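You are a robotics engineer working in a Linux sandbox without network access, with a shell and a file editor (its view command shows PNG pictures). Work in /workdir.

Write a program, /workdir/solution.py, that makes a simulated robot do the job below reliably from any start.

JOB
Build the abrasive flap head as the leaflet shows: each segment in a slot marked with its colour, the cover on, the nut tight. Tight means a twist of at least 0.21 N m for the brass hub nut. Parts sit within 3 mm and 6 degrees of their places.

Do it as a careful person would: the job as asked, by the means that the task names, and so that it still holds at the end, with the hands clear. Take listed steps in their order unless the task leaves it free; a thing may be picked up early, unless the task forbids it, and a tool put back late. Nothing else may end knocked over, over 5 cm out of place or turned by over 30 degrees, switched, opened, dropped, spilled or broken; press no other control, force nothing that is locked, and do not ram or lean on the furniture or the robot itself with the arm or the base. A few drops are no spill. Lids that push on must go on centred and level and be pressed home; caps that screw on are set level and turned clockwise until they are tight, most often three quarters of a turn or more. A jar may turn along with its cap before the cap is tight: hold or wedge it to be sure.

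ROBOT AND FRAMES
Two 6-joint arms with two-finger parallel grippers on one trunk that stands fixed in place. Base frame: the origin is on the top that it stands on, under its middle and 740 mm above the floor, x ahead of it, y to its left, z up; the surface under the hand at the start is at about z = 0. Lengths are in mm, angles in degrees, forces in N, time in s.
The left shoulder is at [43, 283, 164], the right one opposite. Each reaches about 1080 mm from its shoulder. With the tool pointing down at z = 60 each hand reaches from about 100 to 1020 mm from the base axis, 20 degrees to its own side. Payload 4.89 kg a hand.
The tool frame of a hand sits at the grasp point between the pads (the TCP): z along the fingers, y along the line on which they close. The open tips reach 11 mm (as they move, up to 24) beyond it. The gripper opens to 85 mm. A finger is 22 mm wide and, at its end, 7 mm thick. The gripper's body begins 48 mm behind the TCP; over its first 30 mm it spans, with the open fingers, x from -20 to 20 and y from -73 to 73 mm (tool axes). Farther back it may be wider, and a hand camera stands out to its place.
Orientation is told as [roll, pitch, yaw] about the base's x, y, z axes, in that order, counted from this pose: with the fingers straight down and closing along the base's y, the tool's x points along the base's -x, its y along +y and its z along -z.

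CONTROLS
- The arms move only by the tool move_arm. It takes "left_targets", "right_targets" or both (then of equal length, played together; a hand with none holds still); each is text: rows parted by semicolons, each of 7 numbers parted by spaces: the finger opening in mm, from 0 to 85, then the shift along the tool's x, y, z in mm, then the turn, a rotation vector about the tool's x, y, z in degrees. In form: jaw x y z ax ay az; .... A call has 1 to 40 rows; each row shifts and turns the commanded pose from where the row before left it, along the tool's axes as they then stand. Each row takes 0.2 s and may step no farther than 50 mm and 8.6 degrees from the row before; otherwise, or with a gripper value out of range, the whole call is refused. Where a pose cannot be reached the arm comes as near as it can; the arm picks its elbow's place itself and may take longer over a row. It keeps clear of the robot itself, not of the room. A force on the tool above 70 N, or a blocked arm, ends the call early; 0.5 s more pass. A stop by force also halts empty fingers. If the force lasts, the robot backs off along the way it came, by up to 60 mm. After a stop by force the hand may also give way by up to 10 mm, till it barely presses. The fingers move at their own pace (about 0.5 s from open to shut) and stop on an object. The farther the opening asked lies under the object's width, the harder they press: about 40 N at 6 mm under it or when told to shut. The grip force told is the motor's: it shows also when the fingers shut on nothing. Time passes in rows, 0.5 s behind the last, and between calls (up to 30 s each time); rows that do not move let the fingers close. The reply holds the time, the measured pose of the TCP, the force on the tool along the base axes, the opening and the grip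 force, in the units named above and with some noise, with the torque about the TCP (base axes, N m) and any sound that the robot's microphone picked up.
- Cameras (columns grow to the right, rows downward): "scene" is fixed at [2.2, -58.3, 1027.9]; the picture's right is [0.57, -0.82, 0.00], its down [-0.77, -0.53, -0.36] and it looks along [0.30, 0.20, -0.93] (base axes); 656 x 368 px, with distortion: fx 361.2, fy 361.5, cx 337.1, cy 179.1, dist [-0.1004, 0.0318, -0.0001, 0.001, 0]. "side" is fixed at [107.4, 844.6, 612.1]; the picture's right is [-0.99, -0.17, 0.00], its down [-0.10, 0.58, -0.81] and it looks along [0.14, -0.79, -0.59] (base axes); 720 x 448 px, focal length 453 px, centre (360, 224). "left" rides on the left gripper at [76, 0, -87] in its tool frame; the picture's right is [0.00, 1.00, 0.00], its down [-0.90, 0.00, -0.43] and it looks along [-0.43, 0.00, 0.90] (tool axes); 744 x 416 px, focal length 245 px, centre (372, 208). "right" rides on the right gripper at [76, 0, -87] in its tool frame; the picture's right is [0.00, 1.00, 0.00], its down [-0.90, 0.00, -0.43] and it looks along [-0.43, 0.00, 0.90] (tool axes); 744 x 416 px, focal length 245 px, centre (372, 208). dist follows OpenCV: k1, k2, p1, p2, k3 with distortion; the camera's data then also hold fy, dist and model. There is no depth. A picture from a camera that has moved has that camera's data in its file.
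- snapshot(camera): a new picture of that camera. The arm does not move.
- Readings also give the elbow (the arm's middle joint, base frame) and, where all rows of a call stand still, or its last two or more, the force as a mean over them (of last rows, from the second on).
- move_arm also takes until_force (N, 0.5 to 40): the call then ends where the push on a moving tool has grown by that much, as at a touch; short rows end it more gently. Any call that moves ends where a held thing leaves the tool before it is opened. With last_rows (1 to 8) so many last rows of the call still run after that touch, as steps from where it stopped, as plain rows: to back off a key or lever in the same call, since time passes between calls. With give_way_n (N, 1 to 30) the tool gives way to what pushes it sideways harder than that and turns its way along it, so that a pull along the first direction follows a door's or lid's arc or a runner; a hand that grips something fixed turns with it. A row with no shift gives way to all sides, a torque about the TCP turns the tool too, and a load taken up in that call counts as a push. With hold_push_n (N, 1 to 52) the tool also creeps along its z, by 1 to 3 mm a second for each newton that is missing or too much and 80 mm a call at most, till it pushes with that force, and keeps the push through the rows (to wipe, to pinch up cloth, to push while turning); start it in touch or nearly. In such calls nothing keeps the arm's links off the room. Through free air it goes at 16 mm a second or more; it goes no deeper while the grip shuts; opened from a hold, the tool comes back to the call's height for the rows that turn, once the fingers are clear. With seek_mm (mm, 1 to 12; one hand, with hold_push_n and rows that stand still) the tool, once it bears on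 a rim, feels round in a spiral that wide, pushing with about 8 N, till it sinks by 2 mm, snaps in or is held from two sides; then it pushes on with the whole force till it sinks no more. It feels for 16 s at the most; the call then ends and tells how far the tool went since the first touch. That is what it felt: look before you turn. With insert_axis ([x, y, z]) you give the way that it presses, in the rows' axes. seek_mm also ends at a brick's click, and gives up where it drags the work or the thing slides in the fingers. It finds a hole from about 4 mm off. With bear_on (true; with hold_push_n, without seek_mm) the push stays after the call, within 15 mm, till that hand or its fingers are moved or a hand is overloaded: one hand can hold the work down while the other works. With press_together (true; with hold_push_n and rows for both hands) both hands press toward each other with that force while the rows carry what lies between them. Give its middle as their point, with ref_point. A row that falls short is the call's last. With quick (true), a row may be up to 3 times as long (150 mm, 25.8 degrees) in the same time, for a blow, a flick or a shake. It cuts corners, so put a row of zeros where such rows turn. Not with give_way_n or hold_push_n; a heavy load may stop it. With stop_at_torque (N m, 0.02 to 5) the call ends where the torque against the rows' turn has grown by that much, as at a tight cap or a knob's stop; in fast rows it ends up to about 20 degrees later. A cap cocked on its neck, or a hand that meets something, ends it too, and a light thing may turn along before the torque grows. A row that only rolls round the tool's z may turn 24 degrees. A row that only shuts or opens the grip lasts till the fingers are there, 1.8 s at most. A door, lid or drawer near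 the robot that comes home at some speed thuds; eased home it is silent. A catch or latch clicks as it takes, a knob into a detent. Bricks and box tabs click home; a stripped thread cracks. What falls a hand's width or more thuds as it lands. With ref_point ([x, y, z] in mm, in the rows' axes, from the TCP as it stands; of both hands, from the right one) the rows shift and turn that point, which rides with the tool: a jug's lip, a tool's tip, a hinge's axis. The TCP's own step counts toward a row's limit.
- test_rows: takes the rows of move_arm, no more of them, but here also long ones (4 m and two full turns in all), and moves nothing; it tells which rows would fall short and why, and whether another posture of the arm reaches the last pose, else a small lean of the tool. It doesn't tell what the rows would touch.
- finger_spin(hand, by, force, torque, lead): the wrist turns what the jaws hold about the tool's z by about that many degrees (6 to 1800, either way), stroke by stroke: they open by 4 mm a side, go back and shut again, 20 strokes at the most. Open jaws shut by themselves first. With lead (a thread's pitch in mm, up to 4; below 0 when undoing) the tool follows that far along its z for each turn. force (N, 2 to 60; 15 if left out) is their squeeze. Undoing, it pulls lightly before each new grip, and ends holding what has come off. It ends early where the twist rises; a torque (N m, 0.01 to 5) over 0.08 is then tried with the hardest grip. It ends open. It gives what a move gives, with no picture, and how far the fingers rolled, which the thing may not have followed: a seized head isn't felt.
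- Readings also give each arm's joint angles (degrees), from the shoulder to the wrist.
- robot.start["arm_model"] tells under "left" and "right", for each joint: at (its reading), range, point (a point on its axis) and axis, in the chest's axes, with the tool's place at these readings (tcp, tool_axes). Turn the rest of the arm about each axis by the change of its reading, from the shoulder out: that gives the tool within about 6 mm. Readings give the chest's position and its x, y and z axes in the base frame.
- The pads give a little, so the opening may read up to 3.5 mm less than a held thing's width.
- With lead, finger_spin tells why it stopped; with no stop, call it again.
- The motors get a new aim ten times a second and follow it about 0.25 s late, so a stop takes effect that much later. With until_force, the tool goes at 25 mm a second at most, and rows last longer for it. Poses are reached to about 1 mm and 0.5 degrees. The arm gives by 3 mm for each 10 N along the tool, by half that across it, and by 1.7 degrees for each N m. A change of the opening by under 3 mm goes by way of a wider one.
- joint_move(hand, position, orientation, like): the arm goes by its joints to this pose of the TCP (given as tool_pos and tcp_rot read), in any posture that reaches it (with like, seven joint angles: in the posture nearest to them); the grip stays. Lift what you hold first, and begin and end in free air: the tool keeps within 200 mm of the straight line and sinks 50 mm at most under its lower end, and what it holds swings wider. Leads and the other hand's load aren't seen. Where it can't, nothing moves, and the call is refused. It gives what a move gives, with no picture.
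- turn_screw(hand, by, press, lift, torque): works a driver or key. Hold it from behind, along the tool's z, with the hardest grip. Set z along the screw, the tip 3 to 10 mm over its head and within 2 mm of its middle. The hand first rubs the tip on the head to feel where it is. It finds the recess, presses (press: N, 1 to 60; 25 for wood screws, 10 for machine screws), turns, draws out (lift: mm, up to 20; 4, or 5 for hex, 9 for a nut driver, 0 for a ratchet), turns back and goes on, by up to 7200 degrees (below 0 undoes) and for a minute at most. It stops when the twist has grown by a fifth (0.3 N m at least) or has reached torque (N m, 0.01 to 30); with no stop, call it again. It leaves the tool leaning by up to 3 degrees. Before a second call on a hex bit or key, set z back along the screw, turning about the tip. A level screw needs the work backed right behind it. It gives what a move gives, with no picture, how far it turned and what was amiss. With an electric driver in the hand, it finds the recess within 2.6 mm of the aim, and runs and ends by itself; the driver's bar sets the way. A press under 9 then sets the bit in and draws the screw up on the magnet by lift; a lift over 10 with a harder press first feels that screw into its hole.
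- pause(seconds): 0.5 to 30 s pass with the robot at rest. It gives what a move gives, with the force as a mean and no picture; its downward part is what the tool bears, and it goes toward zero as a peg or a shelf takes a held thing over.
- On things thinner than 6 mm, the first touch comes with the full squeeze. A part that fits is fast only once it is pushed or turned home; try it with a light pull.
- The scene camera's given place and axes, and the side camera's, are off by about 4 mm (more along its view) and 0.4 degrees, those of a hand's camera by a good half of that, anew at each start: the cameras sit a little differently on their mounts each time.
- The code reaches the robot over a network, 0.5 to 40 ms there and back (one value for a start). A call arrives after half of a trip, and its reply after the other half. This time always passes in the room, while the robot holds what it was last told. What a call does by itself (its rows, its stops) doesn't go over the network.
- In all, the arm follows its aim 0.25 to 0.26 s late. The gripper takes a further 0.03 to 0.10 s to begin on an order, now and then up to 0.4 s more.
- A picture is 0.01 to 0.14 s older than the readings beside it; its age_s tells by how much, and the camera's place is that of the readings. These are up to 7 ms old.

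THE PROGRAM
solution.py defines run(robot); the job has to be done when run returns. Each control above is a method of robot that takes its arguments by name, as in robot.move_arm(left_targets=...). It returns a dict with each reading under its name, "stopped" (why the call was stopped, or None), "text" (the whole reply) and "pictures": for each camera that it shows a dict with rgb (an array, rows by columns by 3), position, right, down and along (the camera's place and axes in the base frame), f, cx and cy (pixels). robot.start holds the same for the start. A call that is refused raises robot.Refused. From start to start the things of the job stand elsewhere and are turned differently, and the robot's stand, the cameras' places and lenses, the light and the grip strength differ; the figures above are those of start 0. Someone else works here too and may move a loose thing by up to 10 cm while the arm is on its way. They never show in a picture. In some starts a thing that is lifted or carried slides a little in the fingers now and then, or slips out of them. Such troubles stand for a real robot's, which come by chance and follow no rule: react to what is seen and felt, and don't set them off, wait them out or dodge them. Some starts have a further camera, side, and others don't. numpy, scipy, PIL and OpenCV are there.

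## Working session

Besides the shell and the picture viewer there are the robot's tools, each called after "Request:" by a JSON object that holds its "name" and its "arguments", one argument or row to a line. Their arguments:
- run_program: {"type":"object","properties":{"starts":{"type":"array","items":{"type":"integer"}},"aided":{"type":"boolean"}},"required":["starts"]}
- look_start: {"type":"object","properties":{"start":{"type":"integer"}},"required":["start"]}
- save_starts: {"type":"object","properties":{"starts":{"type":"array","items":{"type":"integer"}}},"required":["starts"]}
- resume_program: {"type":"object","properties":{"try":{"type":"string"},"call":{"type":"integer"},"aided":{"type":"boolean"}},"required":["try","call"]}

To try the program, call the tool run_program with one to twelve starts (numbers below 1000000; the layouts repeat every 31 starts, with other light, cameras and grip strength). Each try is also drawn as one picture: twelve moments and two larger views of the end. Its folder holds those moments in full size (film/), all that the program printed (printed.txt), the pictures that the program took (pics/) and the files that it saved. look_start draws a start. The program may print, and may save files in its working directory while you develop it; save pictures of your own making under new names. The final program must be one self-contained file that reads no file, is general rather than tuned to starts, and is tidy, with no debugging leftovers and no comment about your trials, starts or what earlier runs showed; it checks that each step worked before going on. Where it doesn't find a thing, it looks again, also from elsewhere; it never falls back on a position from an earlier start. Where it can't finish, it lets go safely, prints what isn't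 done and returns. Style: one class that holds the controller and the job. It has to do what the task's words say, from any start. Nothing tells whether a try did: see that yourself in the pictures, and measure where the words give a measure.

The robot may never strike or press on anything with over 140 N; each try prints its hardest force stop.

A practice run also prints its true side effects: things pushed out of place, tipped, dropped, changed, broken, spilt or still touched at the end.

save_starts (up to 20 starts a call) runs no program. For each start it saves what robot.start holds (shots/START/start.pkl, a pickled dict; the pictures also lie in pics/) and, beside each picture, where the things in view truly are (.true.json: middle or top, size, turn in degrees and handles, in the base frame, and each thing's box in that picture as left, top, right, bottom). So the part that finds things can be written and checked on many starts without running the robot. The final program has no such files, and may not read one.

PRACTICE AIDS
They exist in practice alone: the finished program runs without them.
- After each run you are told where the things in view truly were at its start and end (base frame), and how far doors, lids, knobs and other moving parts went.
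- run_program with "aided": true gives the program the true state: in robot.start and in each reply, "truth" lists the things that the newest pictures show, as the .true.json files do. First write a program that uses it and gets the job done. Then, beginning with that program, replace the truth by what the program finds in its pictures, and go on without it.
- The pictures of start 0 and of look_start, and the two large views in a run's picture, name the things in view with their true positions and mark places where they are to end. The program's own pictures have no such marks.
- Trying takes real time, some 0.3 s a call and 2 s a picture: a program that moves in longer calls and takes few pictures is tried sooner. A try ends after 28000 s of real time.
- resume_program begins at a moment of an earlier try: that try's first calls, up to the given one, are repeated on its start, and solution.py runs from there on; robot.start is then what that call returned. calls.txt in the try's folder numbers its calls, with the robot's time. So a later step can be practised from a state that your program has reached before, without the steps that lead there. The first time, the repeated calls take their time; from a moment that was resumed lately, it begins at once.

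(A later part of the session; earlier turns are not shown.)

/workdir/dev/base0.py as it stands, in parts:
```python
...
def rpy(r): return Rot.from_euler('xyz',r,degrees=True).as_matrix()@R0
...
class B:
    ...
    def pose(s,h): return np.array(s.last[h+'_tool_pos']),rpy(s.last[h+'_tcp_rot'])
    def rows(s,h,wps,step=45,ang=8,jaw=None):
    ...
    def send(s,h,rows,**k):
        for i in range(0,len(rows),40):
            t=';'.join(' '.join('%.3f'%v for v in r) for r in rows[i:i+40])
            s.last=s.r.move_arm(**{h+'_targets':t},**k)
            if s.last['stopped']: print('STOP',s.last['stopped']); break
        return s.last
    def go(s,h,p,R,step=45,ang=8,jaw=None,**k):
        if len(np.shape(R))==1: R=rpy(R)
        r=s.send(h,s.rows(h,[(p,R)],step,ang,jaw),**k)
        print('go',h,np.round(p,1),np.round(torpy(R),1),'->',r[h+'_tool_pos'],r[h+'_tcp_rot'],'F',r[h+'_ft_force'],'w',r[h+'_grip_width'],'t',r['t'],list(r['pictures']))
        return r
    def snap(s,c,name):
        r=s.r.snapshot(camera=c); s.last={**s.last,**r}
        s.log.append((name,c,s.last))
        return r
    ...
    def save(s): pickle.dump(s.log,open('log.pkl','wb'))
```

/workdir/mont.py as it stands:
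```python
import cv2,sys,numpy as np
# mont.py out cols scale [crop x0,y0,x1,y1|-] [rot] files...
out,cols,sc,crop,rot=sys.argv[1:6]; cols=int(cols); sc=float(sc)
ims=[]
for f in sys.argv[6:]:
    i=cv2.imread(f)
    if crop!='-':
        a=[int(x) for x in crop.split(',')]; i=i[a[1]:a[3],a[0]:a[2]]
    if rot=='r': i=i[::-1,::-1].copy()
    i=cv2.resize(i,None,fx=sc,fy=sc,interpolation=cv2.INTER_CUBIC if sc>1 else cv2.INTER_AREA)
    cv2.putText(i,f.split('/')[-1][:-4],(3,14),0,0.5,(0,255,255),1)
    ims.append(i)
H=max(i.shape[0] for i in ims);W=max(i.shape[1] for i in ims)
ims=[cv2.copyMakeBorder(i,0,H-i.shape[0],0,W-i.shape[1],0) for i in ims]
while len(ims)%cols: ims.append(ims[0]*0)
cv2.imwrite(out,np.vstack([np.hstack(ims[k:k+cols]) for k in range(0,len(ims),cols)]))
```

```bash
cd /workdir; P=runs/004_start0/pics; ls $P | grep png | tr '\n' ' '; F=($(ls $P/*right.png)); python3 mont.py v/a.png 4 1.6 250,60,500,300 r ${F[@]:1:4}; python3 mont.py v/b.png 2 1 - r ${F[@]:5:4} $P/*[1-9]_scene.png $P/*[1-9]_side.png
```

```text
000_left.png 000_right.png 000_scene.png 000_side.png 005_right.png 007_right.png 011_right.png 014_right.png 020_right.png 023_right.png 026_right.png 030_right.png 032_right.png 036_right.png 039_right.png 040_scene.png 041_side.png [ WARN:0@0.050] global loadsave.cpp:275 findDecoder imread_('runs/004_start0/pics/*[1-9]_scene.png'): can't open/read file: check file path/integrity
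Traceback (most recent call last):
  File "/workdir/mont.py", line 9, in <module>
    if rot=='r': i=i[::-1,::-1].copy()
                   ~^^^^^^^^^^^
TypeError: 'NoneType' object is not subscriptable
```

View /workdir/v/a.png

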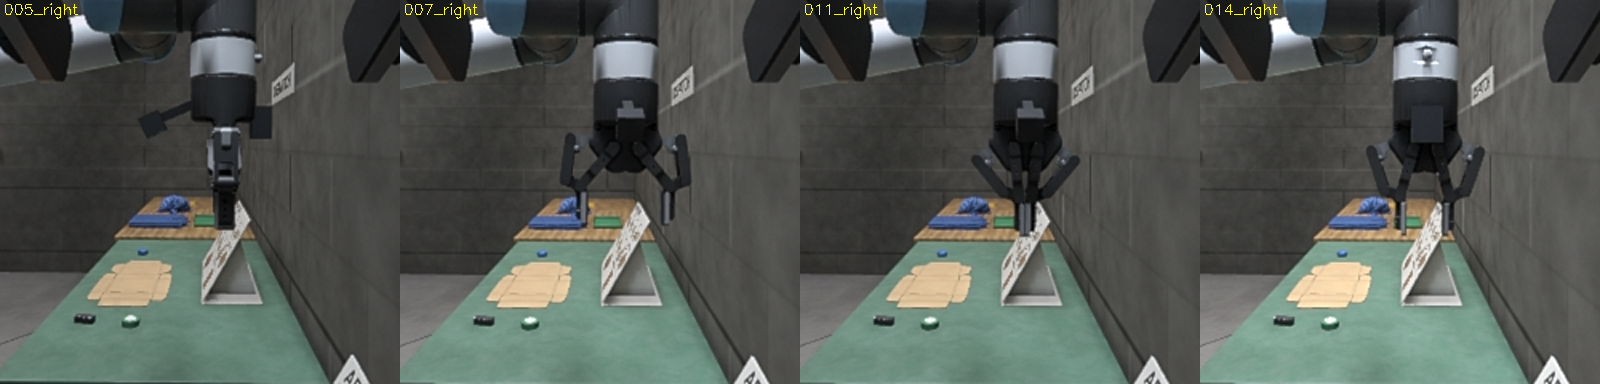

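View /workdir/v/b.png

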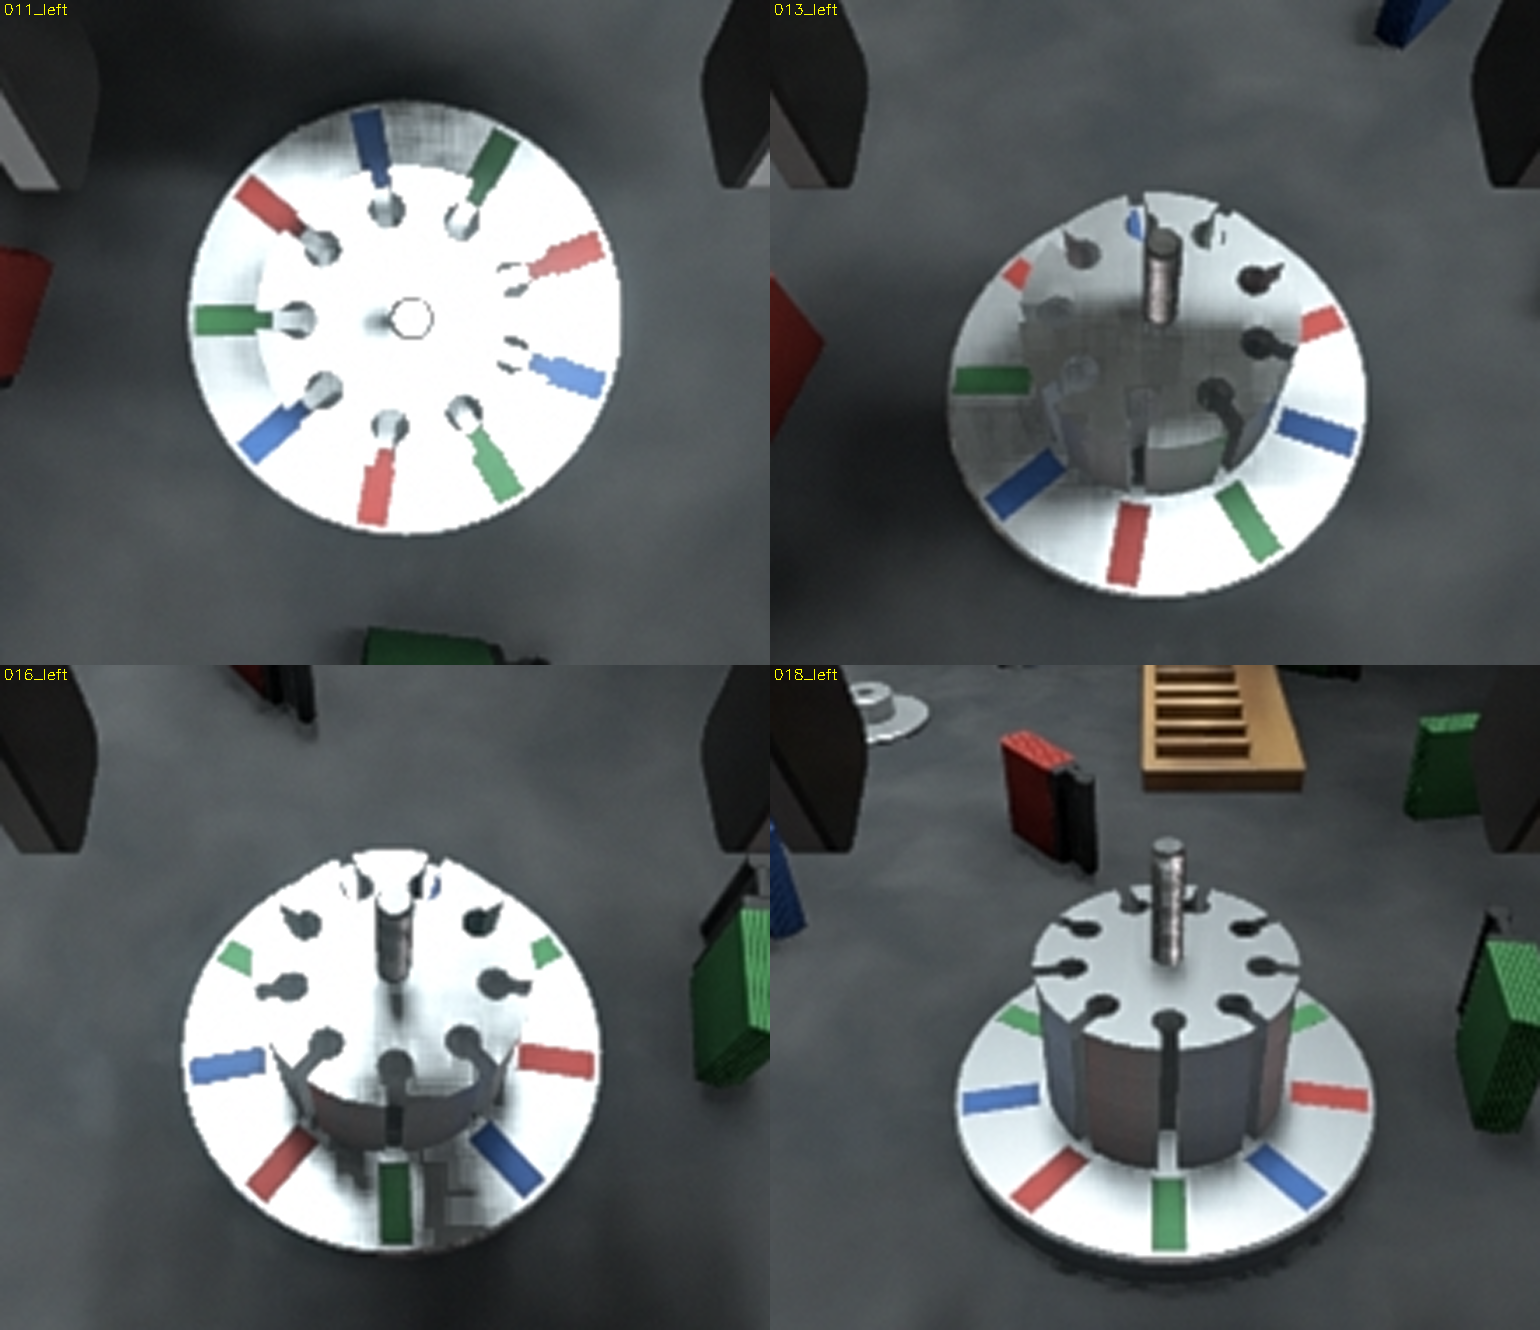

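```bash
cd /workdir; P=runs/004_start0/pics; python3 mont.py v/b.png 2 1 - r $P/{020,023,026,030}_right.png; python3 - <<'E'
import pickle,cv2,numpy as np
L=pickle.load(open('runs/004_start0/log.pkl','rb'))
for n,c,r in L:
    if n in('ov',): print({k:v for k,v in r.items() if k not in('truth','pictures')})
    print(n,r['t'],[t['centre'] for t in r['truth'] if 'cover' in t['name']])
# finger positions in start pictures
ims=[]
for s in [0,3,8,9,16,20]:
    for h in ('left','right'):
        i=cv2.imread(f'shots/{s}/pics/000_{h}.png')[235:285,250:300]
        i=(255*(i/255.)**0.6).astype('uint8')
        ims.append(cv2.resize(i,None,fx=4,fy=4,interpolation=cv2.INTER_NEAREST))
cv2.imwrite('v/a.png',np.vstack([np.hstack(ims[:6]),np.hstack(ims[6:])]))
E
```

```text
hand1 6.5 [[142.0, -102.0, 8.0]]
hand2 9.4 [[142.0, -102.0, 8.0]]
hand3 11.6 [[142.0, -102.0, 8.0]]
hand4 16.8 [[142.0, -102.0, 8.0]]
mast 26.5 [[142.0, -102.0, 8.0]]
cover 28.3 [[132.0, -101.0, 8.0]]
cover2 32.8 [[72.0, -97.0, 8.0]]
{'stopped': None, 'text': 'taken', 't': 36.9, 'left_tool_pos': [451.8, 750.9, 419.7], 'left_tcp_rot': [0.0, 0.1, -0.2], 'left_ft_force': [-0.1, -0.5, 0.2], 'left_wrist_torque': [-0.03, -0.01, 0.0], 'left_grip_width': 84.6, 'left_gripper_force': 0.0, 'left_joint angles': [-55.3, 1.4, 0.0, 77.9, 79.2, 90.1, -55.5], 'left_elbow': [72.1, 422.4, 588.7], 'right_tool_pos': [258.8, 244.3, 199.7], 'right_tcp_rot': [0.0, 0.3, 90.0], 'right_ft_force': [0.4, -0.1, 0.4], 'right_wrist_torque': [-0.01, 0.0, 0.01], 'right_grip_width': 85.0, 'right_gripper_force': 0.0, 'right_joint angles': [62.2, 28.3, 0.0, 75.9, 103.9, 90.1, -27.8], 'right_elbow': [148.5, -240.1, 539.1], 'right hand out of reach, approached as far as the arm can': 'row 8 (row 8: the arm would meet the other arm; short by 10.0 mm and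 0.0 degrees)', "right joints allow a turn about the tool's z of": [0.0, -80.0], 'chest position': [-0.0, 0.2, 164.0], 'chest axes': [[1.0, 0.0001, 0.0], [-0.0001, 1.0, 0.0], [0.0, 0.0, 1.0]], 'taken': ''}
ov 36.9 [[72.0, -97.0, 8.0]]
ly 37.7 [[72.0, -97.0, 8.0]]
block 40.6 [[72.0, -97.0, 8.0]]
block 44.9 [[72.0, -97.0, 8.0]]
s 44.9 [[72.0, -97.0, 8.0]]
s 44.9 [[72.0, -97.0, 8.0]]
```

View /workdir/v/b.png

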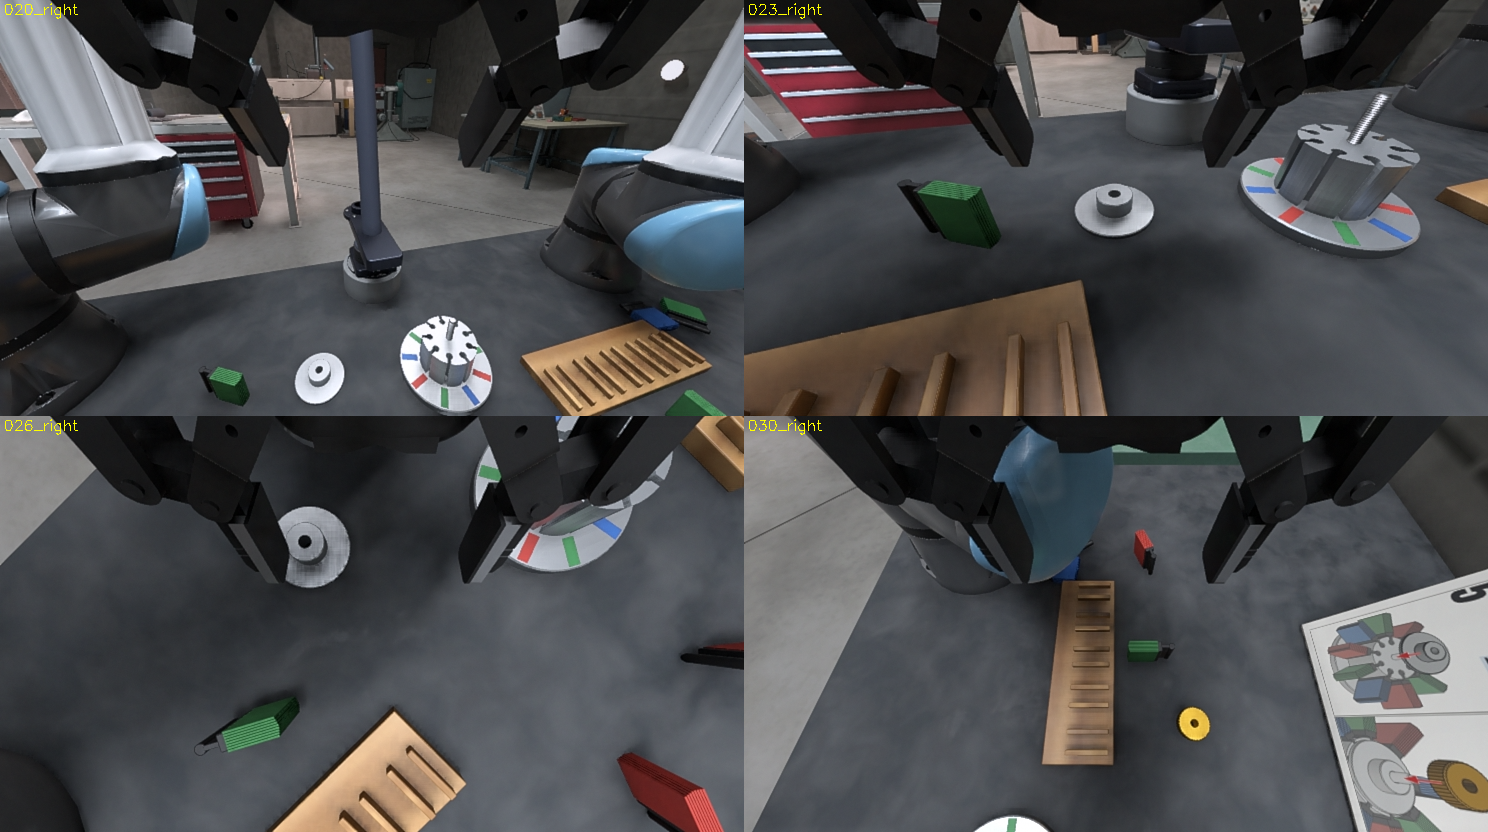

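View /workdir/v/a.png

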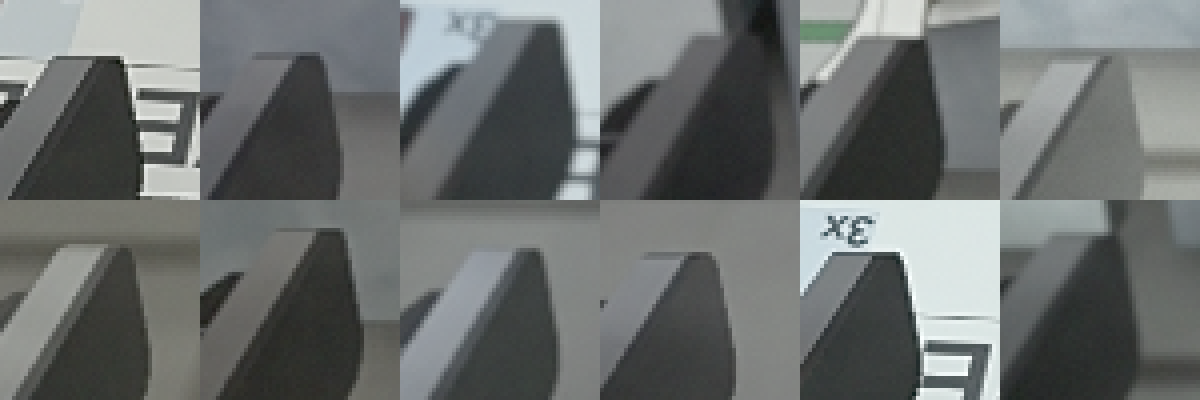

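```bash
cd /workdir; cat >> dev/base0.py <<'E'
    def still(s,h,n=2,jaw=None,**k):
        if jaw is not None: s.jaw[h]=jaw
        return s.send(h,[[s.jaw[h],0,0,0,0,0,0]]*n,**k)
    def extra(s):
        return {k:v for k,v in s.last.items() if not k.startswith(('left_','right_','chest')) and k not in('truth','pictures','text','taken') and 'joints allow' not in k}
    def show(s,h,tag=''):
        r=s.last; print(tag,r[h+'_tool_pos'],r[h+'_tcp_rot'],'F',r[h+'_ft_force'],'T',r[h+'_wrist_torque'],'w',r[h+'_grip_width'],r[h+'_gripper_force'],s.extra())
    def quiet(s,h,p,R,n=2,**k):
        if len(np.shape(R))==1: R=rpy(R)
        return s.send(h,s.rows(h,[(p,R)],**k)+[[s.jaw[h],0,0,0,0,0,0]]*n)
E
cat dev/base0.py > solution.py; cat >> solution.py <<'E'
def run(robot):
    b=B(robot)
    hub=np.array([257,48,0.])
    b.go('right',[550,-450,380],[0,0,0])
    for h in('left','right'):
        b.go(h,[330,100 if h=='left' else -100,360],[0,0,0])
        for yaw,z,off,pitch in [(0,130,56,0),(90,130,56,0),(150,200,20,0),(0,220,0,0),(-90,130,56,0),(-105,200,30,0),(-60,150,60,-25),(60,150,-20,25)]:
            if h=='right': yaw=yaw
            else: yaw=-yaw
            d=np.array([np.cos(np.radians(yaw)),np.sin(np.radians(yaw)),0])
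            b.quiet(h,hub+d*off+[0,0,z],[0,pitch,yaw],n=3); b.show(h,'view'); b.snap(h,'hub')
        for xy,ws in ([(340,140),[0,12,30,50,65,85]],[(220,-90),[12]]):
            b.quiet(h,[*xy,150],[0,0,0])
            for w in (ws if h=='left' else [12]):
                b.quiet(h,[*xy,35],[0,0,0],n=4,jaw=w); b.show(h,'above')
                b.send(h,[[w,0,0,1,0,0,0]]*30,until_force=3); b.show(h,f'touch {w}')
                b.still(h,4); b.show(h,'  still')
                p0=b.pose(h)[0]
                b.send(h,[[w,0,0,-10,0,0,0]]+[[w,0,0,0,0,0,0]]*3); b.show(h,'  up10')
                b.cmd[h]=b.pose(h)
            b.quiet(h,[*xy,150],[0,0,0])
        b.quiet(h,[300,0,380],[0,0,0],jaw=85)
        b.go(h,[500,450 if h=='left' else -450,380],[0,0,0])
    b.save()
E
```

```text
(no output)
```

Request:
{"name": "run_program", "arguments": {
  "starts": [5],
  "aided": true
}}

```text
start 5: the program ran to its end; ended at 151 s after 83 calls; force stops 1, the hardest at 70 N; side effects: none; picture: runs/005_start5/film.png
truly, at the start (base frame, mm): slotted hub middle [257.0, 48.0, 40.0], turned -99.0 degrees; coarse abrasive segment middle [251.0, 153.0, 20.0], turned -18.0 degrees; medium abrasive segment middle [130.0, -120.0, 20.0], turned 11.0 degrees; fine abrasive segment middle [432.0, 213.0, 20.0], turned -115.0 degrees; coarse abrasive segment middle [298.0, -85.0, 20.0], turned -50.0 degrees; medium abrasive segment middle [167.0, 33.0, 20.0], turned 84.0 degrees; fine abrasive segment middle [402.0, -46.0, 20.0], turned 139.0 degrees; coarse abrasive segment middle [316.0, 404.0, 20.0], turned 154.0 degrees; medium abrasive segment middle [166.0, -281.0, 20.0], turned -32.0 degrees; fine abrasive segment middle [328.0, -299.0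, 20.0], turned -155.0 degrees; hub cover middle [402.0, -209.0, 8.0], turned 168.0 degrees; brass hub nut middle [342.0, 262.0, 9.0], turned -131.0 degrees; flap head leaflet middle [569.0, -119.0, 133.0], turned -93.0 degrees
truly, at the end (base frame, mm): slotted hub middle [215.0, -39.0, 40.0], turned -98.0 degrees; coarse abrasive segment middle [251.0, 153.0, 20.0], turned -18.0 degrees; medium abrasive segment middle [130.0, -120.0, 20.0], turned 11.0 degrees; fine abrasive segment middle [432.0, 213.0, 20.0], turned -115.0 degrees; coarse abrasive segment middle [298.0, -85.0, 20.0], turned -50.0 degrees; medium abrasive segment middle [167.0, 33.0, 20.0], turned 84.0 degrees; fine abrasive segment middle [402.0, -46.0, 20.0], turned 139.0 degrees; coarse abrasive segment middle [316.0, 404.0, 20.0], turned 154.0 degrees; medium abrasive segment middle [166.0, -281.0, 20.0], turned -32.0 degrees; fine abrasive segment middle [328.0, -299.0, 20.0], turned -155.0 degrees; hub cover middle [402.0, -209.0, 8.0], turned 168.0 degrees; brass hub nut middle [342.0, 262.0, 9.0], turned -131.0 degrees; flap head leaflet middle [569.0, -119.0, 133.0], turned -93.0 degrees
e tool got
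touch 12 [339.9, 137.5, 24.5] [-0.2, -0.1, 0.2] F [1.0, 0.2, 0.5] T [0.0, -0.04, 0.02] w 12.3 0.0 {'stopped': "stopped in row 13 (right hand): the force on the tool changed by as much as was asked; the commanded pose now lies on the row's line, as far along as the tool got", 't': 133.1, 'stopped in row 13 (right hand)': "the force on the tool changed by as much as was asked; the commanded pose now lies on the row's line, as far along as the tool got"}
  still [339.9, 137.5, 24.5] [-0.2, -0.2, 0.2] F [-0.2, -0.2, 0.8] T [-0.01, -0.01, 0.03] w 12.3 0.1 {'stopped': None, 't': 134.5}
  up10 [339.8, 136.9, 33.7] [-0.2, -0.2, 0.2] F [0.5, 0.2, 0.2] T [-0.01, 0.02, -0.01] w 12.3 0.1 {'stopped': None, 't': 135.8}
STOP stopped in row 5 (right hand): the force on the tool passed its limit at 70 N (the readings are from after the stop); the commanded pose is now the measured one
above [217.8, -90.5, 39.5] [-0.3, 0.6, 0.2] F [0.2, 0.7, -0.2] T [-0.02, 0.05, 0.0] w 12.3 0.1 {'stopped': 'stopped in row 5 (right hand): the force on the tool passed its limit at 70 N (the readings are from after the stop); the commanded pose is now the measured one', 't': 140.8, 'stops so far': '1, the hardest at 70 N', 'stopped in row 5 (right hand)': 'the force on the tool passed its limit at 70 N (the readings are from after the stop); the commanded pose is now the measured one'}
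STOP stopped in row 2 (right hand): the force on the tool changed by as much as was asked; the commanded pose now lies on the row's line, as far along as the tool got
touch 12 [217.8, -90.4, 39.5] [-0.3, 0.6, 0.2] F [0.6, 0.3, -0.2] T [0.07, 0.01, 0.0] w 12.3 0.0 {'stopped': "stopped in row 2 (right hand): the force on the tool changed by as much as was asked; the commanded pose now lies on the row's line, as far along as the tool got", 't': 141.8, 'stops so far': '1, the hardest at 70 N', 'stopped in row 2 (right hand)': "the force on the tool changed by as much as was asked; the commanded pose now lies on the row's line, as far along as the tool got"}
  still [217.8, -90.4, 39.5] [-0.3, 0.6, 0.2] F [-0.4, -0.4, -0.3] T [0.03, -0.01, 0.05] w 12.3 0.1 {'stopped': None, 't': 143.2, 'stops so far': '1, the hardest at 70 N'}
  up10 [217.9, -89.6, 49.0] [-0.3, 0.6, 0.2] F [0.9, 0.1, 0.4] T [0.0, 0.0, -0.01] w 12.3 0.0 {'stopped': None, 't': 144.5, 'stops so far': '1, the hardest at 70 N'}
go right [ 500 -450  380] [0. 0. 0.] -> [500.7, -448.7, 381.2] [0.0, 0.0, -0.2] F [-0.9, 0.6, 0.2] w 85.2 t 150.9 []
```

```bash
cd /workdir; grep -v '^go' runs/005_start5/printed.txt | cut -c1-230 | sed -n '1,3p;9,36p'
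```

```text
view [312.2, 46.7, 128.5] [0.0, 0.0, 0.1] F [-0.6, -0.1, -0.4] T [0.01, 0.0, 0.0] w 85.2 0.1 {'stopped': None, 't': 5.4}
view [257.2, -8.0, 130.4] [0.1, 0.0, -89.8] F [-0.6, 0.1, -0.2] T [0.03, -0.02, 0.0] w 85.2 0.0 {'stopped': None, 't': 8.9}
view [239.6, 38.7, 200.3] [0.2, 0.0, -149.9] F [-0.6, -0.2, 0.0] T [0.0, 0.04, 0.01] w 85.2 0.0 {'stopped': None, 't': 11.7}
above [340.9, 139.3, 37.5] [0.0, -0.1, -0.1] F [0.1, 0.3, 0.4] T [0.02, -0.02, 0.04] w 0.0 26.2 {'stopped': None, 't': 33.4}
STOP stopped in row 15 (left hand): the force on the tool changed by as much as was asked; the commanded pose now lies on the row's line, as far along as the tool got
touch 0 [340.1, 139.4, 23.7] [0.0, -0.1, -0.1] F [-0.2, 0.0, -0.1] T [-0.07, -0.02, -0.01] w 0.0 26.6 {'stopped': "stopped in row 15 (left hand): the force on the tool changed by as much as was asked; the commanded pose now lies o
  still [340.1, 139.4, 23.7] [0.0, -0.1, -0.1] F [-0.2, -0.2, 0.1] T [0.02, -0.03, -0.01] w 0.0 26.6 {'stopped': None, 't': 38.2}
  up10 [339.9, 139.7, 34.0] [0.0, -0.1, -0.1] F [0.1, -0.2, 0.0] T [0.03, 0.01, 0.01] w 0.0 26.2 {'stopped': None, 't': 39.6}
above [339.7, 139.5, 35.1] [0.0, -0.1, -0.1] F [0.0, -0.1, -0.1] T [-0.02, 0.02, 0.02] w 12.0 0.0 {'stopped': None, 't': 41.1}
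STOP stopped in row 13 (left hand): the force on the tool changed by as much as was asked; the commanded pose now lies on the row's line, as far along as the tool got
touch 12 [340.6, 139.1, 24.4] [0.0, -0.1, -0.1] F [0.1, 0.7, 0.0] T [0.01, -0.01, 0.0] w 12.0 0.1 {'stopped': "stopped in row 13 (left hand): the force on the tool changed by as much as was asked; the commanded pose now lies on th
  still [340.6, 139.1, 24.4] [0.0, -0.1, -0.1] F [-0.2, 0.4, 0.4] T [-0.03, -0.01, -0.01] w 12.0 0.0 {'stopped': None, 't': 45.6}
  up10 [339.7, 139.5, 34.3] [0.0, -0.1, -0.1] F [0.7, -0.1, 0.7] T [-0.01, -0.03, 0.0] w 12.0 0.2 {'stopped': None, 't': 46.9}
above [340.3, 140.1, 34.8] [0.0, -0.1, -0.1] F [-0.3, 0.5, 1.1] T [-0.04, 0.0, 0.01] w 30.2 0.1 {'stopped': None, 't': 48.4}
STOP stopped in row 14 (left hand): the force on the tool changed by as much as was asked; the commanded pose now lies on the row's line, as far along as the tool got
touch 30 [341.2, 139.9, 23.4] [0.0, -0.1, -0.1] F [0.6, 0.1, 0.0] T [0.04, -0.01, 0.01] w 30.2 0.0 {'stopped': "stopped in row 14 (left hand): the force on the tool changed by as much as was asked; the commanded pose now lies on t
  still [341.1, 139.9, 23.5] [0.0, -0.1, -0.1] F [0.4, 1.0, -0.3] T [0.01, 0.0, 0.0] w 30.2 0.0 {'stopped': None, 't': 53.1}
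  up10 [340.4, 140.1, 33.1] [0.0, -0.1, -0.1] F [0.4, 0.0, 0.3] T [0.01, 0.02, 0.03] w 30.2 0.1 {'stopped': None, 't': 54.4}
above [340.1, 140.0, 35.4] [0.1, 0.4, -0.1] F [0.3, -0.4, -0.2] T [-0.02, 0.04, -0.01] w 49.9 0.0 {'stopped': None, 't': 55.9}
STOP stopped in row 17 (left hand): the force on the tool changed by as much as was asked; the commanded pose now lies on the row's line, as far along as the tool got
touch 50 [340.3, 140.3, 21.1] [0.1, 0.4, -0.1] F [-0.7, -0.4, 0.1] T [-0.03, 0.02, 0.03] w 49.9 0.1 {'stopped': "stopped in row 17 (left hand): the force on the tool changed by as much as was asked; the commanded pose now lies on 
  still [340.3, 140.3, 21.1] [0.1, 0.4, -0.1] F [0.4, -0.2, 0.5] T [-0.04, -0.02, 0.0] w 49.9 0.1 {'stopped': None, 't': 61.2}
  up10 [340.1, 140.1, 31.3] [0.1, 0.4, -0.1] F [-0.7, 0.0, -0.7] T [0.0, 0.01, -0.01] w 49.9 0.1 {'stopped': None, 't': 62.5}
above [340.1, 140.2, 34.0] [0.0, -0.1, 0.4] F [1.1, 0.3, -0.3] T [-0.03, 0.02, 0.02] w 64.7 0.1 {'stopped': None, 't': 64.1}
STOP stopped in row 19 (left hand): the force on the tool changed by as much as was asked; the commanded pose now lies on the row's line, as far along as the tool got
touch 65 [340.1, 140.0, 17.7] [0.0, 0.0, 0.4] F [0.2, 0.0, 0.5] T [-0.01, 0.0, 0.01] w 64.7 0.1 {'stopped': "stopped in row 19 (left hand): the force on the tool changed by as much as was asked; the commanded pose now lies on the 
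  still [340.1, 140.0, 17.7] [0.0, 0.0, 0.4] F [-0.3, 0.4, 0.4] T [-0.03, -0.04, 0.01] w 64.7 0.0 {'stopped': None, 't': 69.8}
  up10 [340.0, 140.2, 28.1] [0.0, 0.0, 0.4] F [0.3, -0.2, 0.2] T [0.02, -0.03, 0.01] w 64.7 0.2 {'stopped': None, 't': 71.1}
above [339.8, 138.9, 35.1] [0.0, 0.0, -0.1] F [-0.8, 1.2, 0.9] T [0.0, 0.0, 0.03] w 84.8 0.0 {'stopped': None, 't': 72.6}
STOP stopped in row 26 (left hand): the force on the tool changed by as much as was asked; the commanded pose now lies on the row's line, as far along as the tool got
touch 85 [340.7, 140.1, 11.0] [0.0, 0.0, -0.1] F [-0.4, 0.7, 0.6] T [0.05, -0.01, -0.02] w 84.8 0.9 {'stopped': "stopped in row 26 (left hand): the force on the tool changed by as much as was asked; the commanded pose now lies on 
```

```bash
cd /workdir; python3 - <<'E'
import pickle,cv2,numpy as np
L=pickle.load(open('runs/005_start5/log.pkl','rb'))
for n,c,r in L:
    print(n,c,r['t'],[(t['centre'],t['yaw']) for t in r['truth'] if 'slotted' in t['name']],r[c+'_tool_pos'],r[c+'_tcp_rot'],r['pictures'][c]['age_s'])
E
P=runs/005_start5/pics; F=($(ls $P/*left.png)); G=($(ls $P/*right.png)); python3 mont.py v/a.png 4 1.25 232,0,512,300 r ${F[@]:1:4} ${G[@]:5:4}
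```

```text
hub left 5.4 [([215.0, -40.0, 40.0], -98.0)] [312.2, 46.7, 128.5] [0.0, 0.0, 0.1] 0.046
hub left 8.9 [([215.0, -40.0, 40.0], -98.0)] [257.2, -8.0, 130.4] [0.1, 0.0, -89.8] 0.039
hub left 11.7 [([215.0, -40.0, 40.0], -98.0)] [239.6, 38.7, 200.3] [0.2, 0.0, -149.9] 0.033
hub left 16.6 [([215.0, -40.0, 40.0], -98.0)] [257.3, 47.5, 221.5] [0.1, -0.1, -0.1] 0.026
hub left 20.2 [([215.0, -40.0, 40.0], -98.0)] [256.8, 103.0, 131.2] [-0.1, 0.1, 89.9] 0.043
hub left 21.8 [([215.0, -40.0, 40.0], -98.0)] [248.2, 76.6, 201.9] [0.1, 0.1, 104.6] 0.037
hub left 24.3 [([215.0, -40.0, 40.0], -98.0)] [286.1, 98.4, 151.0] [0.0, -25.0, 60.1] 0.03
hub left 28.7 [([215.0, -40.0, 40.0], -98.0)] [247.6, 64.7, 150.9] [-0.1, 25.0, -60.3] 0.057
hub right 101.9 [([215.0, -39.0, 40.0], -98.0)] [313.1, 45.6, 127.6] [-0.2, -0.1, 0.1] 0.02
hub right 105.5 [([215.0, -39.0, 40.0], -98.0)] [256.6, 101.1, 127.5] [-0.1, 0.4, 89.8] 0.023
hub right 108.2 [([215.0, -39.0, 40.0], -98.0)] [240.4, 55.2, 198.3] [0.0, 0.1, 149.9] 0.05
hub right 113.2 [([215.0, -39.0, 40.0], -98.0)] [257.1, 46.1, 220.1] [-0.1, -0.1, 0.1] 0.044
hub right 116.7 [([215.0, -39.0, 40.0], -98.0)] [256.8, -10.4, 130.4] [-0.1, -0.4, -89.8] 0.047
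hub right 118.3 [([215.0, -39.0, 40.0], -98.0)] [248.5, 17.3, 198.7] [0.0, 0.0, -104.8] 0.041
hub right 120.9 [([215.0, -39.0, 40.0], -98.0)] [285.9, -6.2, 150.8] [0.1, -25.0, -60.1] 0.034
hub right 125.2 [([215.0, -39.0, 40.0], -98.0)] [247.8, 28.2, 150.0] [0.0, 25.1, 60.0] 0.038
```

View /workdir/v/a.png

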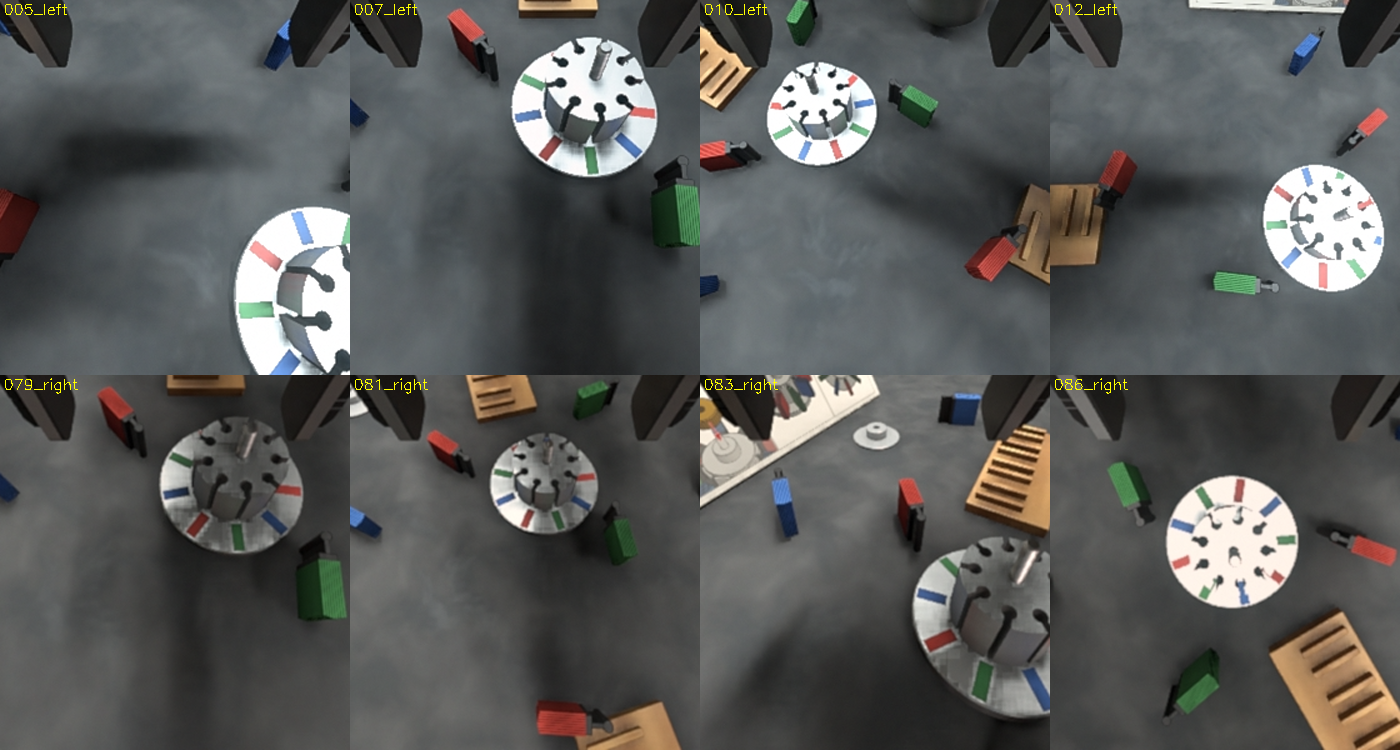

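```bash
cd /workdir
cat > dev/vis0.py <<'E'
import pickle,cv2,numpy as np
from scipy.optimize import least_squares
from scipy.ndimage import gaussian_filter1d
exec(open('dev/base0.py').read())
np.set_printoptions(precision=2,suppress=True,linewidth=200)
def cam(pic,d=np.zeros(6)):
    A=np.array([pic['right'],pic['down'],pic['along']]); u,_,vt=np.linalg.svd(A);A=u@vt
    return np.array(pic['position'])+A.T@d[:3], Rot.from_rotvec(d[3:],degrees=True).as_matrix().T@A
def proj(pic,c,P):
    q=(P-c[0])@c[1].T
    return q[:,:2]/q[:,2:]*pic['f']+[pic['cx']-.5,pic['cy']-.5]
def chans(rgb):
    f=rgb.astype('f4'); r,g,b=f[...,0],f[...,1],f[...,2]
    return [r-(g+b)/2,g-(r+b)/2,b-r,(r+g+b)/3]
def edge(im,uv,n,rad,signed=True):
    t=np.arange(-rad-2,rad+2.01,.25)
    xy=(uv[:,None]+t[None,:,None]*n[:,None]).astype('f4')
    pr=cv2.remap(im,xy[...,0],xy[...,1],cv2.INTER_CUBIC)
    g=-gaussian_filter1d(pr,3,axis=1,order=1,mode='nearest')*4
    if not signed: g=abs(g)
    k=np.argmax(g[:,8:-8],1)+8; i=np.arange(len(k))
    a,b,c=g[i,k-1],g[i,k],g[i,k+1]
    ok=(b>=a)&(b>=c)
    return t[k]+.25*np.clip((a-c)/(2*(a-2*b+c)-1e-9),-1,1), b*ok
def occl(C,P,R=32,H=49):
    s=np.linspace(0,1,12)[None,:,None]
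    Q=P[:,None]+(C-P)[:,None]*((H-P[:,2])/(C[2]-P[:,2]))[:,None,None]*s
    return (np.hypot(Q[...,0],Q[...,1])<R).any(1)
def rz(a): return Rot.from_euler('z',a,degrees=True).as_matrix()
def marks(g):
    r0,r1,w,z=g; P=[];N=[];K=[]
    for k in range(9):
        l=[(r0+(r1-r0)*t,s*w,0,s) for t in(.15,.32,.5,.68,.85) for s in(-1,1)]+[(r1,y*w,1,0) for y in(-.3,.3)]+[(r0,y*w,-1,0) for y in(-.3,.3)]
        l=np.array(l);R=rz(40*k)
        P+=list(np.c_[l[:,:2],np.full(len(l),z)]@R.T);N+=list(np.c_[l[:,2:],np.zeros(len(l))]@R.T);K+=[k%3]*len(l)
    return np.array(P),np.array(N),np.array(K)
def measure(pic,d,hub,g,rad):
    c=cam(pic,d);P,N,K=marks(g);R=rz(hub[2]);o=np.array([*hub[:2],0])
    vis=~occl(R.T@(c[0]-o),P,33.5)
    W=P@R.T+o;N=N@R.T;T=np.cross([0,0,1],N)
    uv=proj(pic,c,W);t=proj(pic,c,W+T)-uv;n=np.c_[t[:,1],-t[:,0]];n/=np.linalg.norm(n,axis=1)[:,None]
    n*=np.sign(((proj(pic,c,W+N)-uv)*n).sum(1))[:,None]
    ch=chans(pic['rgb']);off=np.zeros(len(P));st=off.copy()
    for k in range(3): off[K==k],st[K==k]=edge(ch[k],uv[K==k],n[K==k],rad)
    ok=vis&(st>5)&(uv[:,1]>4)
    return np.where(ok)[0],(uv+n*off[:,None])[ok],n[ok]
E
cat > dev/cal.py <<'E'
exec(open('dev/vis0.py').read())
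L=[(c,r,0) for n,c,r in pickle.load(open('runs/005_start5/log.pkl','rb')) if c=='left']+[(c,r,1) for n,c,r in pickle.load(open('runs/005_start5/log.pkl','rb')) if c=='right']
x=np.r_[np.zeros(12),215,-40,-68,215,-39,-68,34,53,3.7,8,np.zeros(len(L))]
un=lambda x,c,j:(x[:6] if c=='left' else x[6:12],x[12+3*j:15+3*j],x[18:22])
for rad in(4,3,2,1.5,1.5):
    M=[measure(r['pictures'][c],*un(x,c,j),rad) for c,r,j in L]
    def res(x,sp=False):
        o=[]
        for v,((c,r,j),(i,uv,n)) in enumerate(zip(L,M)):
            d,hub,g=un(x,c,j);pic=r['pictures'][c]
            W=marks(g)[0][i]@rz(hub[2]).T+[*hub[:2],0]
            o.append(((proj(pic,cam(pic,d),W)-uv)*n).sum(1)-x[22+v])
        return o if sp else np.concatenate(o+[x[:12]*np.tile([.1,.1,.1,1,1,1],2)])
    s=least_squares(res,x,loss='soft_l1',f_scale=.2);x=s.x
print(x[:6],x[6:12],x[12:18],x[18:22],x[22:]);print([(len(r),round(1.48*np.median(abs(r)),2)) for r in res(x,True)])
print(np.sqrt(np.diag(np.linalg.inv(s.jac.T@s.jac)))[:22]*.15)
# per-view hub pose
for v,((c,r,j),(i,uv,n)) in enumerate(zip(L,M)):
    d,hub,g=un(x,c,j);pic=r['pictures'][c]
    f=lambda h:((proj(pic,cam(pic,d),marks(g)[0][i]@rz(h[2]).T+[*h[:2],0])-uv)*n).sum(1)-h[3]
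    p=np.array(r[c+'_tool_pos']);R=rpy(r[c+'_tcp_rot']);cc=cam(pic)
    print(c,least_squares(f,[*hub,0],loss='soft_l1',f_scale=.2).x[:3]-hub,R.T@(cc[0]-p),Rot.from_matrix(cc[1]@R).as_euler('xyz',degrees=True))
pickle.dump(x,open('dev/x5.pkl','wb'))
# rectified top
ims=[]
for v in (0,1,8,9):
  c,r,j=L[v];d,hub,g=un(x,c,j);pic=r['pictures'][c]
  gx,gy=np.meshgrid(np.arange(-36,36,.2),np.arange(36,-36,-.2))
  W=np.c_[gx.ravel(),gy.ravel(),np.full(gx.size,48.)]@rz(hub[2]).T+[*hub[:2],0]
  uv=proj(pic,cam(pic,d),W).reshape(*gx.shape,2).astype('f4')
  im=cv2.remap(pic['rgb'],uv[...,0],uv[...,1],cv2.INTER_CUBIC)[...,::-1].copy()
  cv2.circle(im,(180,180),150,(0,0,255),1)
  for k in range(9): cv2.circle(im,(int(16*(180+115*np.cos(k*.6981))),int(16*(180-115*np.sin(k*.6981)))),int(16*18.5),(0,0,255),1,8,4)
  ims.append(im)
cv2.imwrite('v/a.png',np.hstack(ims))
E
python3 dev/cal.py
```

```text
[ 2.62  0.84  2.52  0.06 -0.14  0.08] [ 1.32 -0.14 -2.59  0.33 -0.07  0.09] [213.41 -39.67 -67.87 215.   -38.27 -67.99] [-89.    52.83   3.8   10.64] [ 1.97e-01  2.28e-01  2.66e-01  3.55e-01  3.84e-02  3.28e-01 -1.24e+13  3.50e-01  5.88e-01  4.80e-01  5.18e-01  5.69e-01  4.80e-01  4.62e-01  4.12e-01  4.59e-01]
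[(8, np.float64(0.19)), (12, np.float64(0.18)), (14, np.float64(0.45)), (18, np.float64(0.25)), (6, np.float64(0.37)), (14, np.float64(0.24)), (0, np.float64(nan)), (10, np.float64(0.21)), (8, np.float64(0.16)), (8, np.float64(0.17)), (16, np.float64(0.34)), (18, np.float64(0.24)), (12, np.float64(0.18)), (14, np.float64(0.26)), (12, np.float64(0.11)), (18, np.float64(0.27))]
numpy/_core/fromnumeric.py:3860: RuntimeWarning: Mean of empty slice.
  return _methods._mean(a, axis=axis, dtype=dtype,
numpy/_core/_methods.py:144: RuntimeWarning: invalid value encountered in scalar divide
  ret = ret.dtype.type(ret / rcount)
Traceback (most recent call last):
  File "/workdir/dev/cal.py", line 16, in <module>
    print(np.sqrt(np.diag(np.linalg.inv(s.jac.T@s.jac)))[:22]*.15)
                          ~~~~~~~~~~~~~^^^^^^^^^^^^^^^
numpy.linalg.LinAlgError: Singular matrix
```

View /workdir/v/a.png

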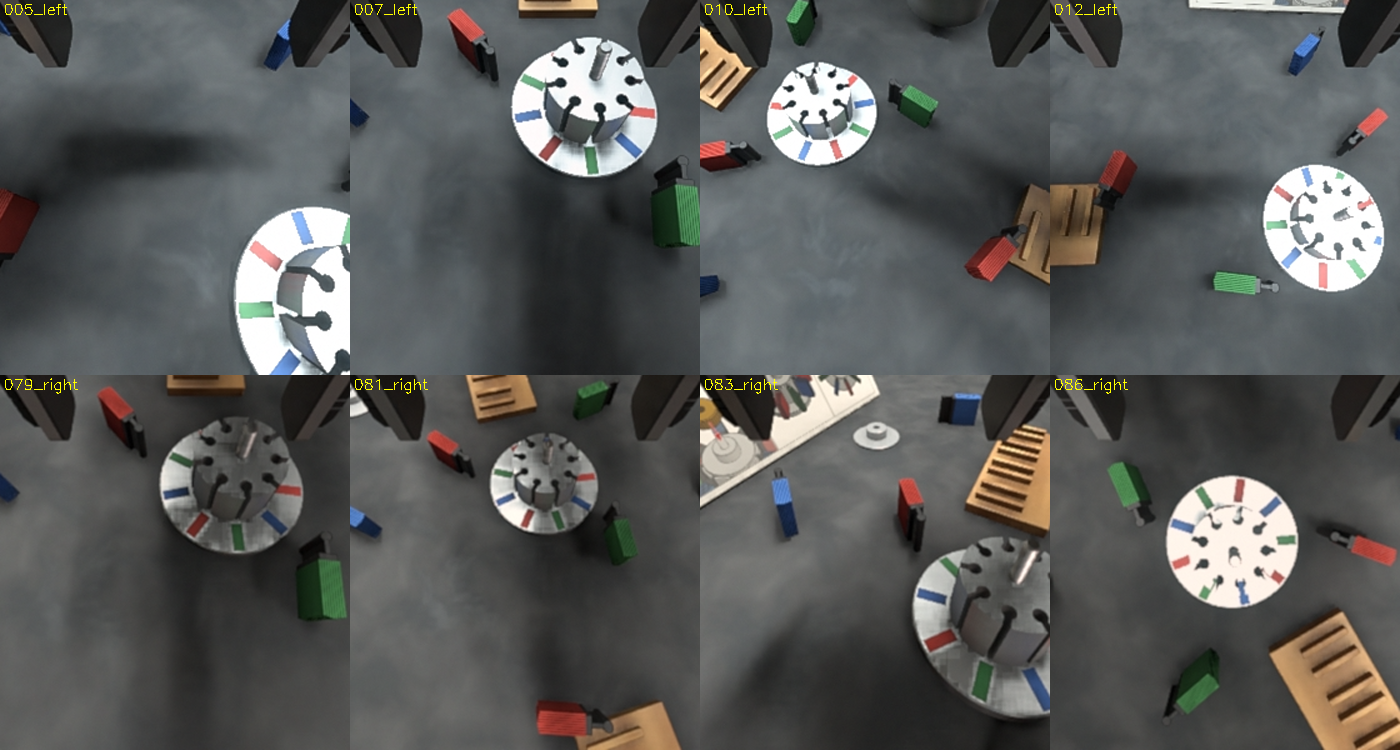

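```bash
cd /workdir; sed -i 's/(r0+(r1-r0)\*t,s\*w,0,s)/(34+19*t,s*w,0,s)/; s/,P,33.5)/,P,32)/' dev/vis0.py; rm v/a.png; python3 dev/cal.py | sed 's/np.float64//g'
```

```text
[ 2.66  0.8   2.5   0.05 -0.14  0.06] [ 1.3  -0.1  -2.58  0.33 -0.07  0.1 ] [213.52 -39.64 -67.84 215.05 -38.2  -68.02] [33.16 52.9   3.9  10.84] [  0.35   0.33   0.34   0.43   0.25   0.45 -23.56   0.4    0.76   0.63   0.61   0.68   0.59   0.53   0.52   0.56]
[(58, (0.21)), (80, (0.16)), (85, (0.25)), (91, (0.23)), (42, (0.19)), (81, (0.23)), (0, (nan)), (63, (0.13)), (61, (0.26)), (52, (0.17)), (87, (0.22)), (94, (0.19)), (80, (0.25)), (82, (0.24)), (81, (0.18)), (95, (0.26))]
numpy/_core/fromnumeric.py:3860: RuntimeWarning: Mean of empty slice.
  return _methods._mean(a, axis=axis, dtype=dtype,
numpy/_core/_methods.py:144: RuntimeWarning: invalid value encountered in scalar divide
  ret = ret.dtype.type(ret / rcount)
Traceback (most recent call last):
  File "/workdir/dev/cal.py", line 16, in <module>
    print(np.sqrt(np.diag(np.linalg.inv(s.jac.T@s.jac)))[:22]*.15)
                          ~~~~~~~~~~~~~^^^^^^^^^^^^^^^
numpy.linalg.LinAlgError: Singular matrix
```

View /workdir/v/a.png

```text
The path /workdir/v/a.png does not exist. Please provide a valid path.
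```

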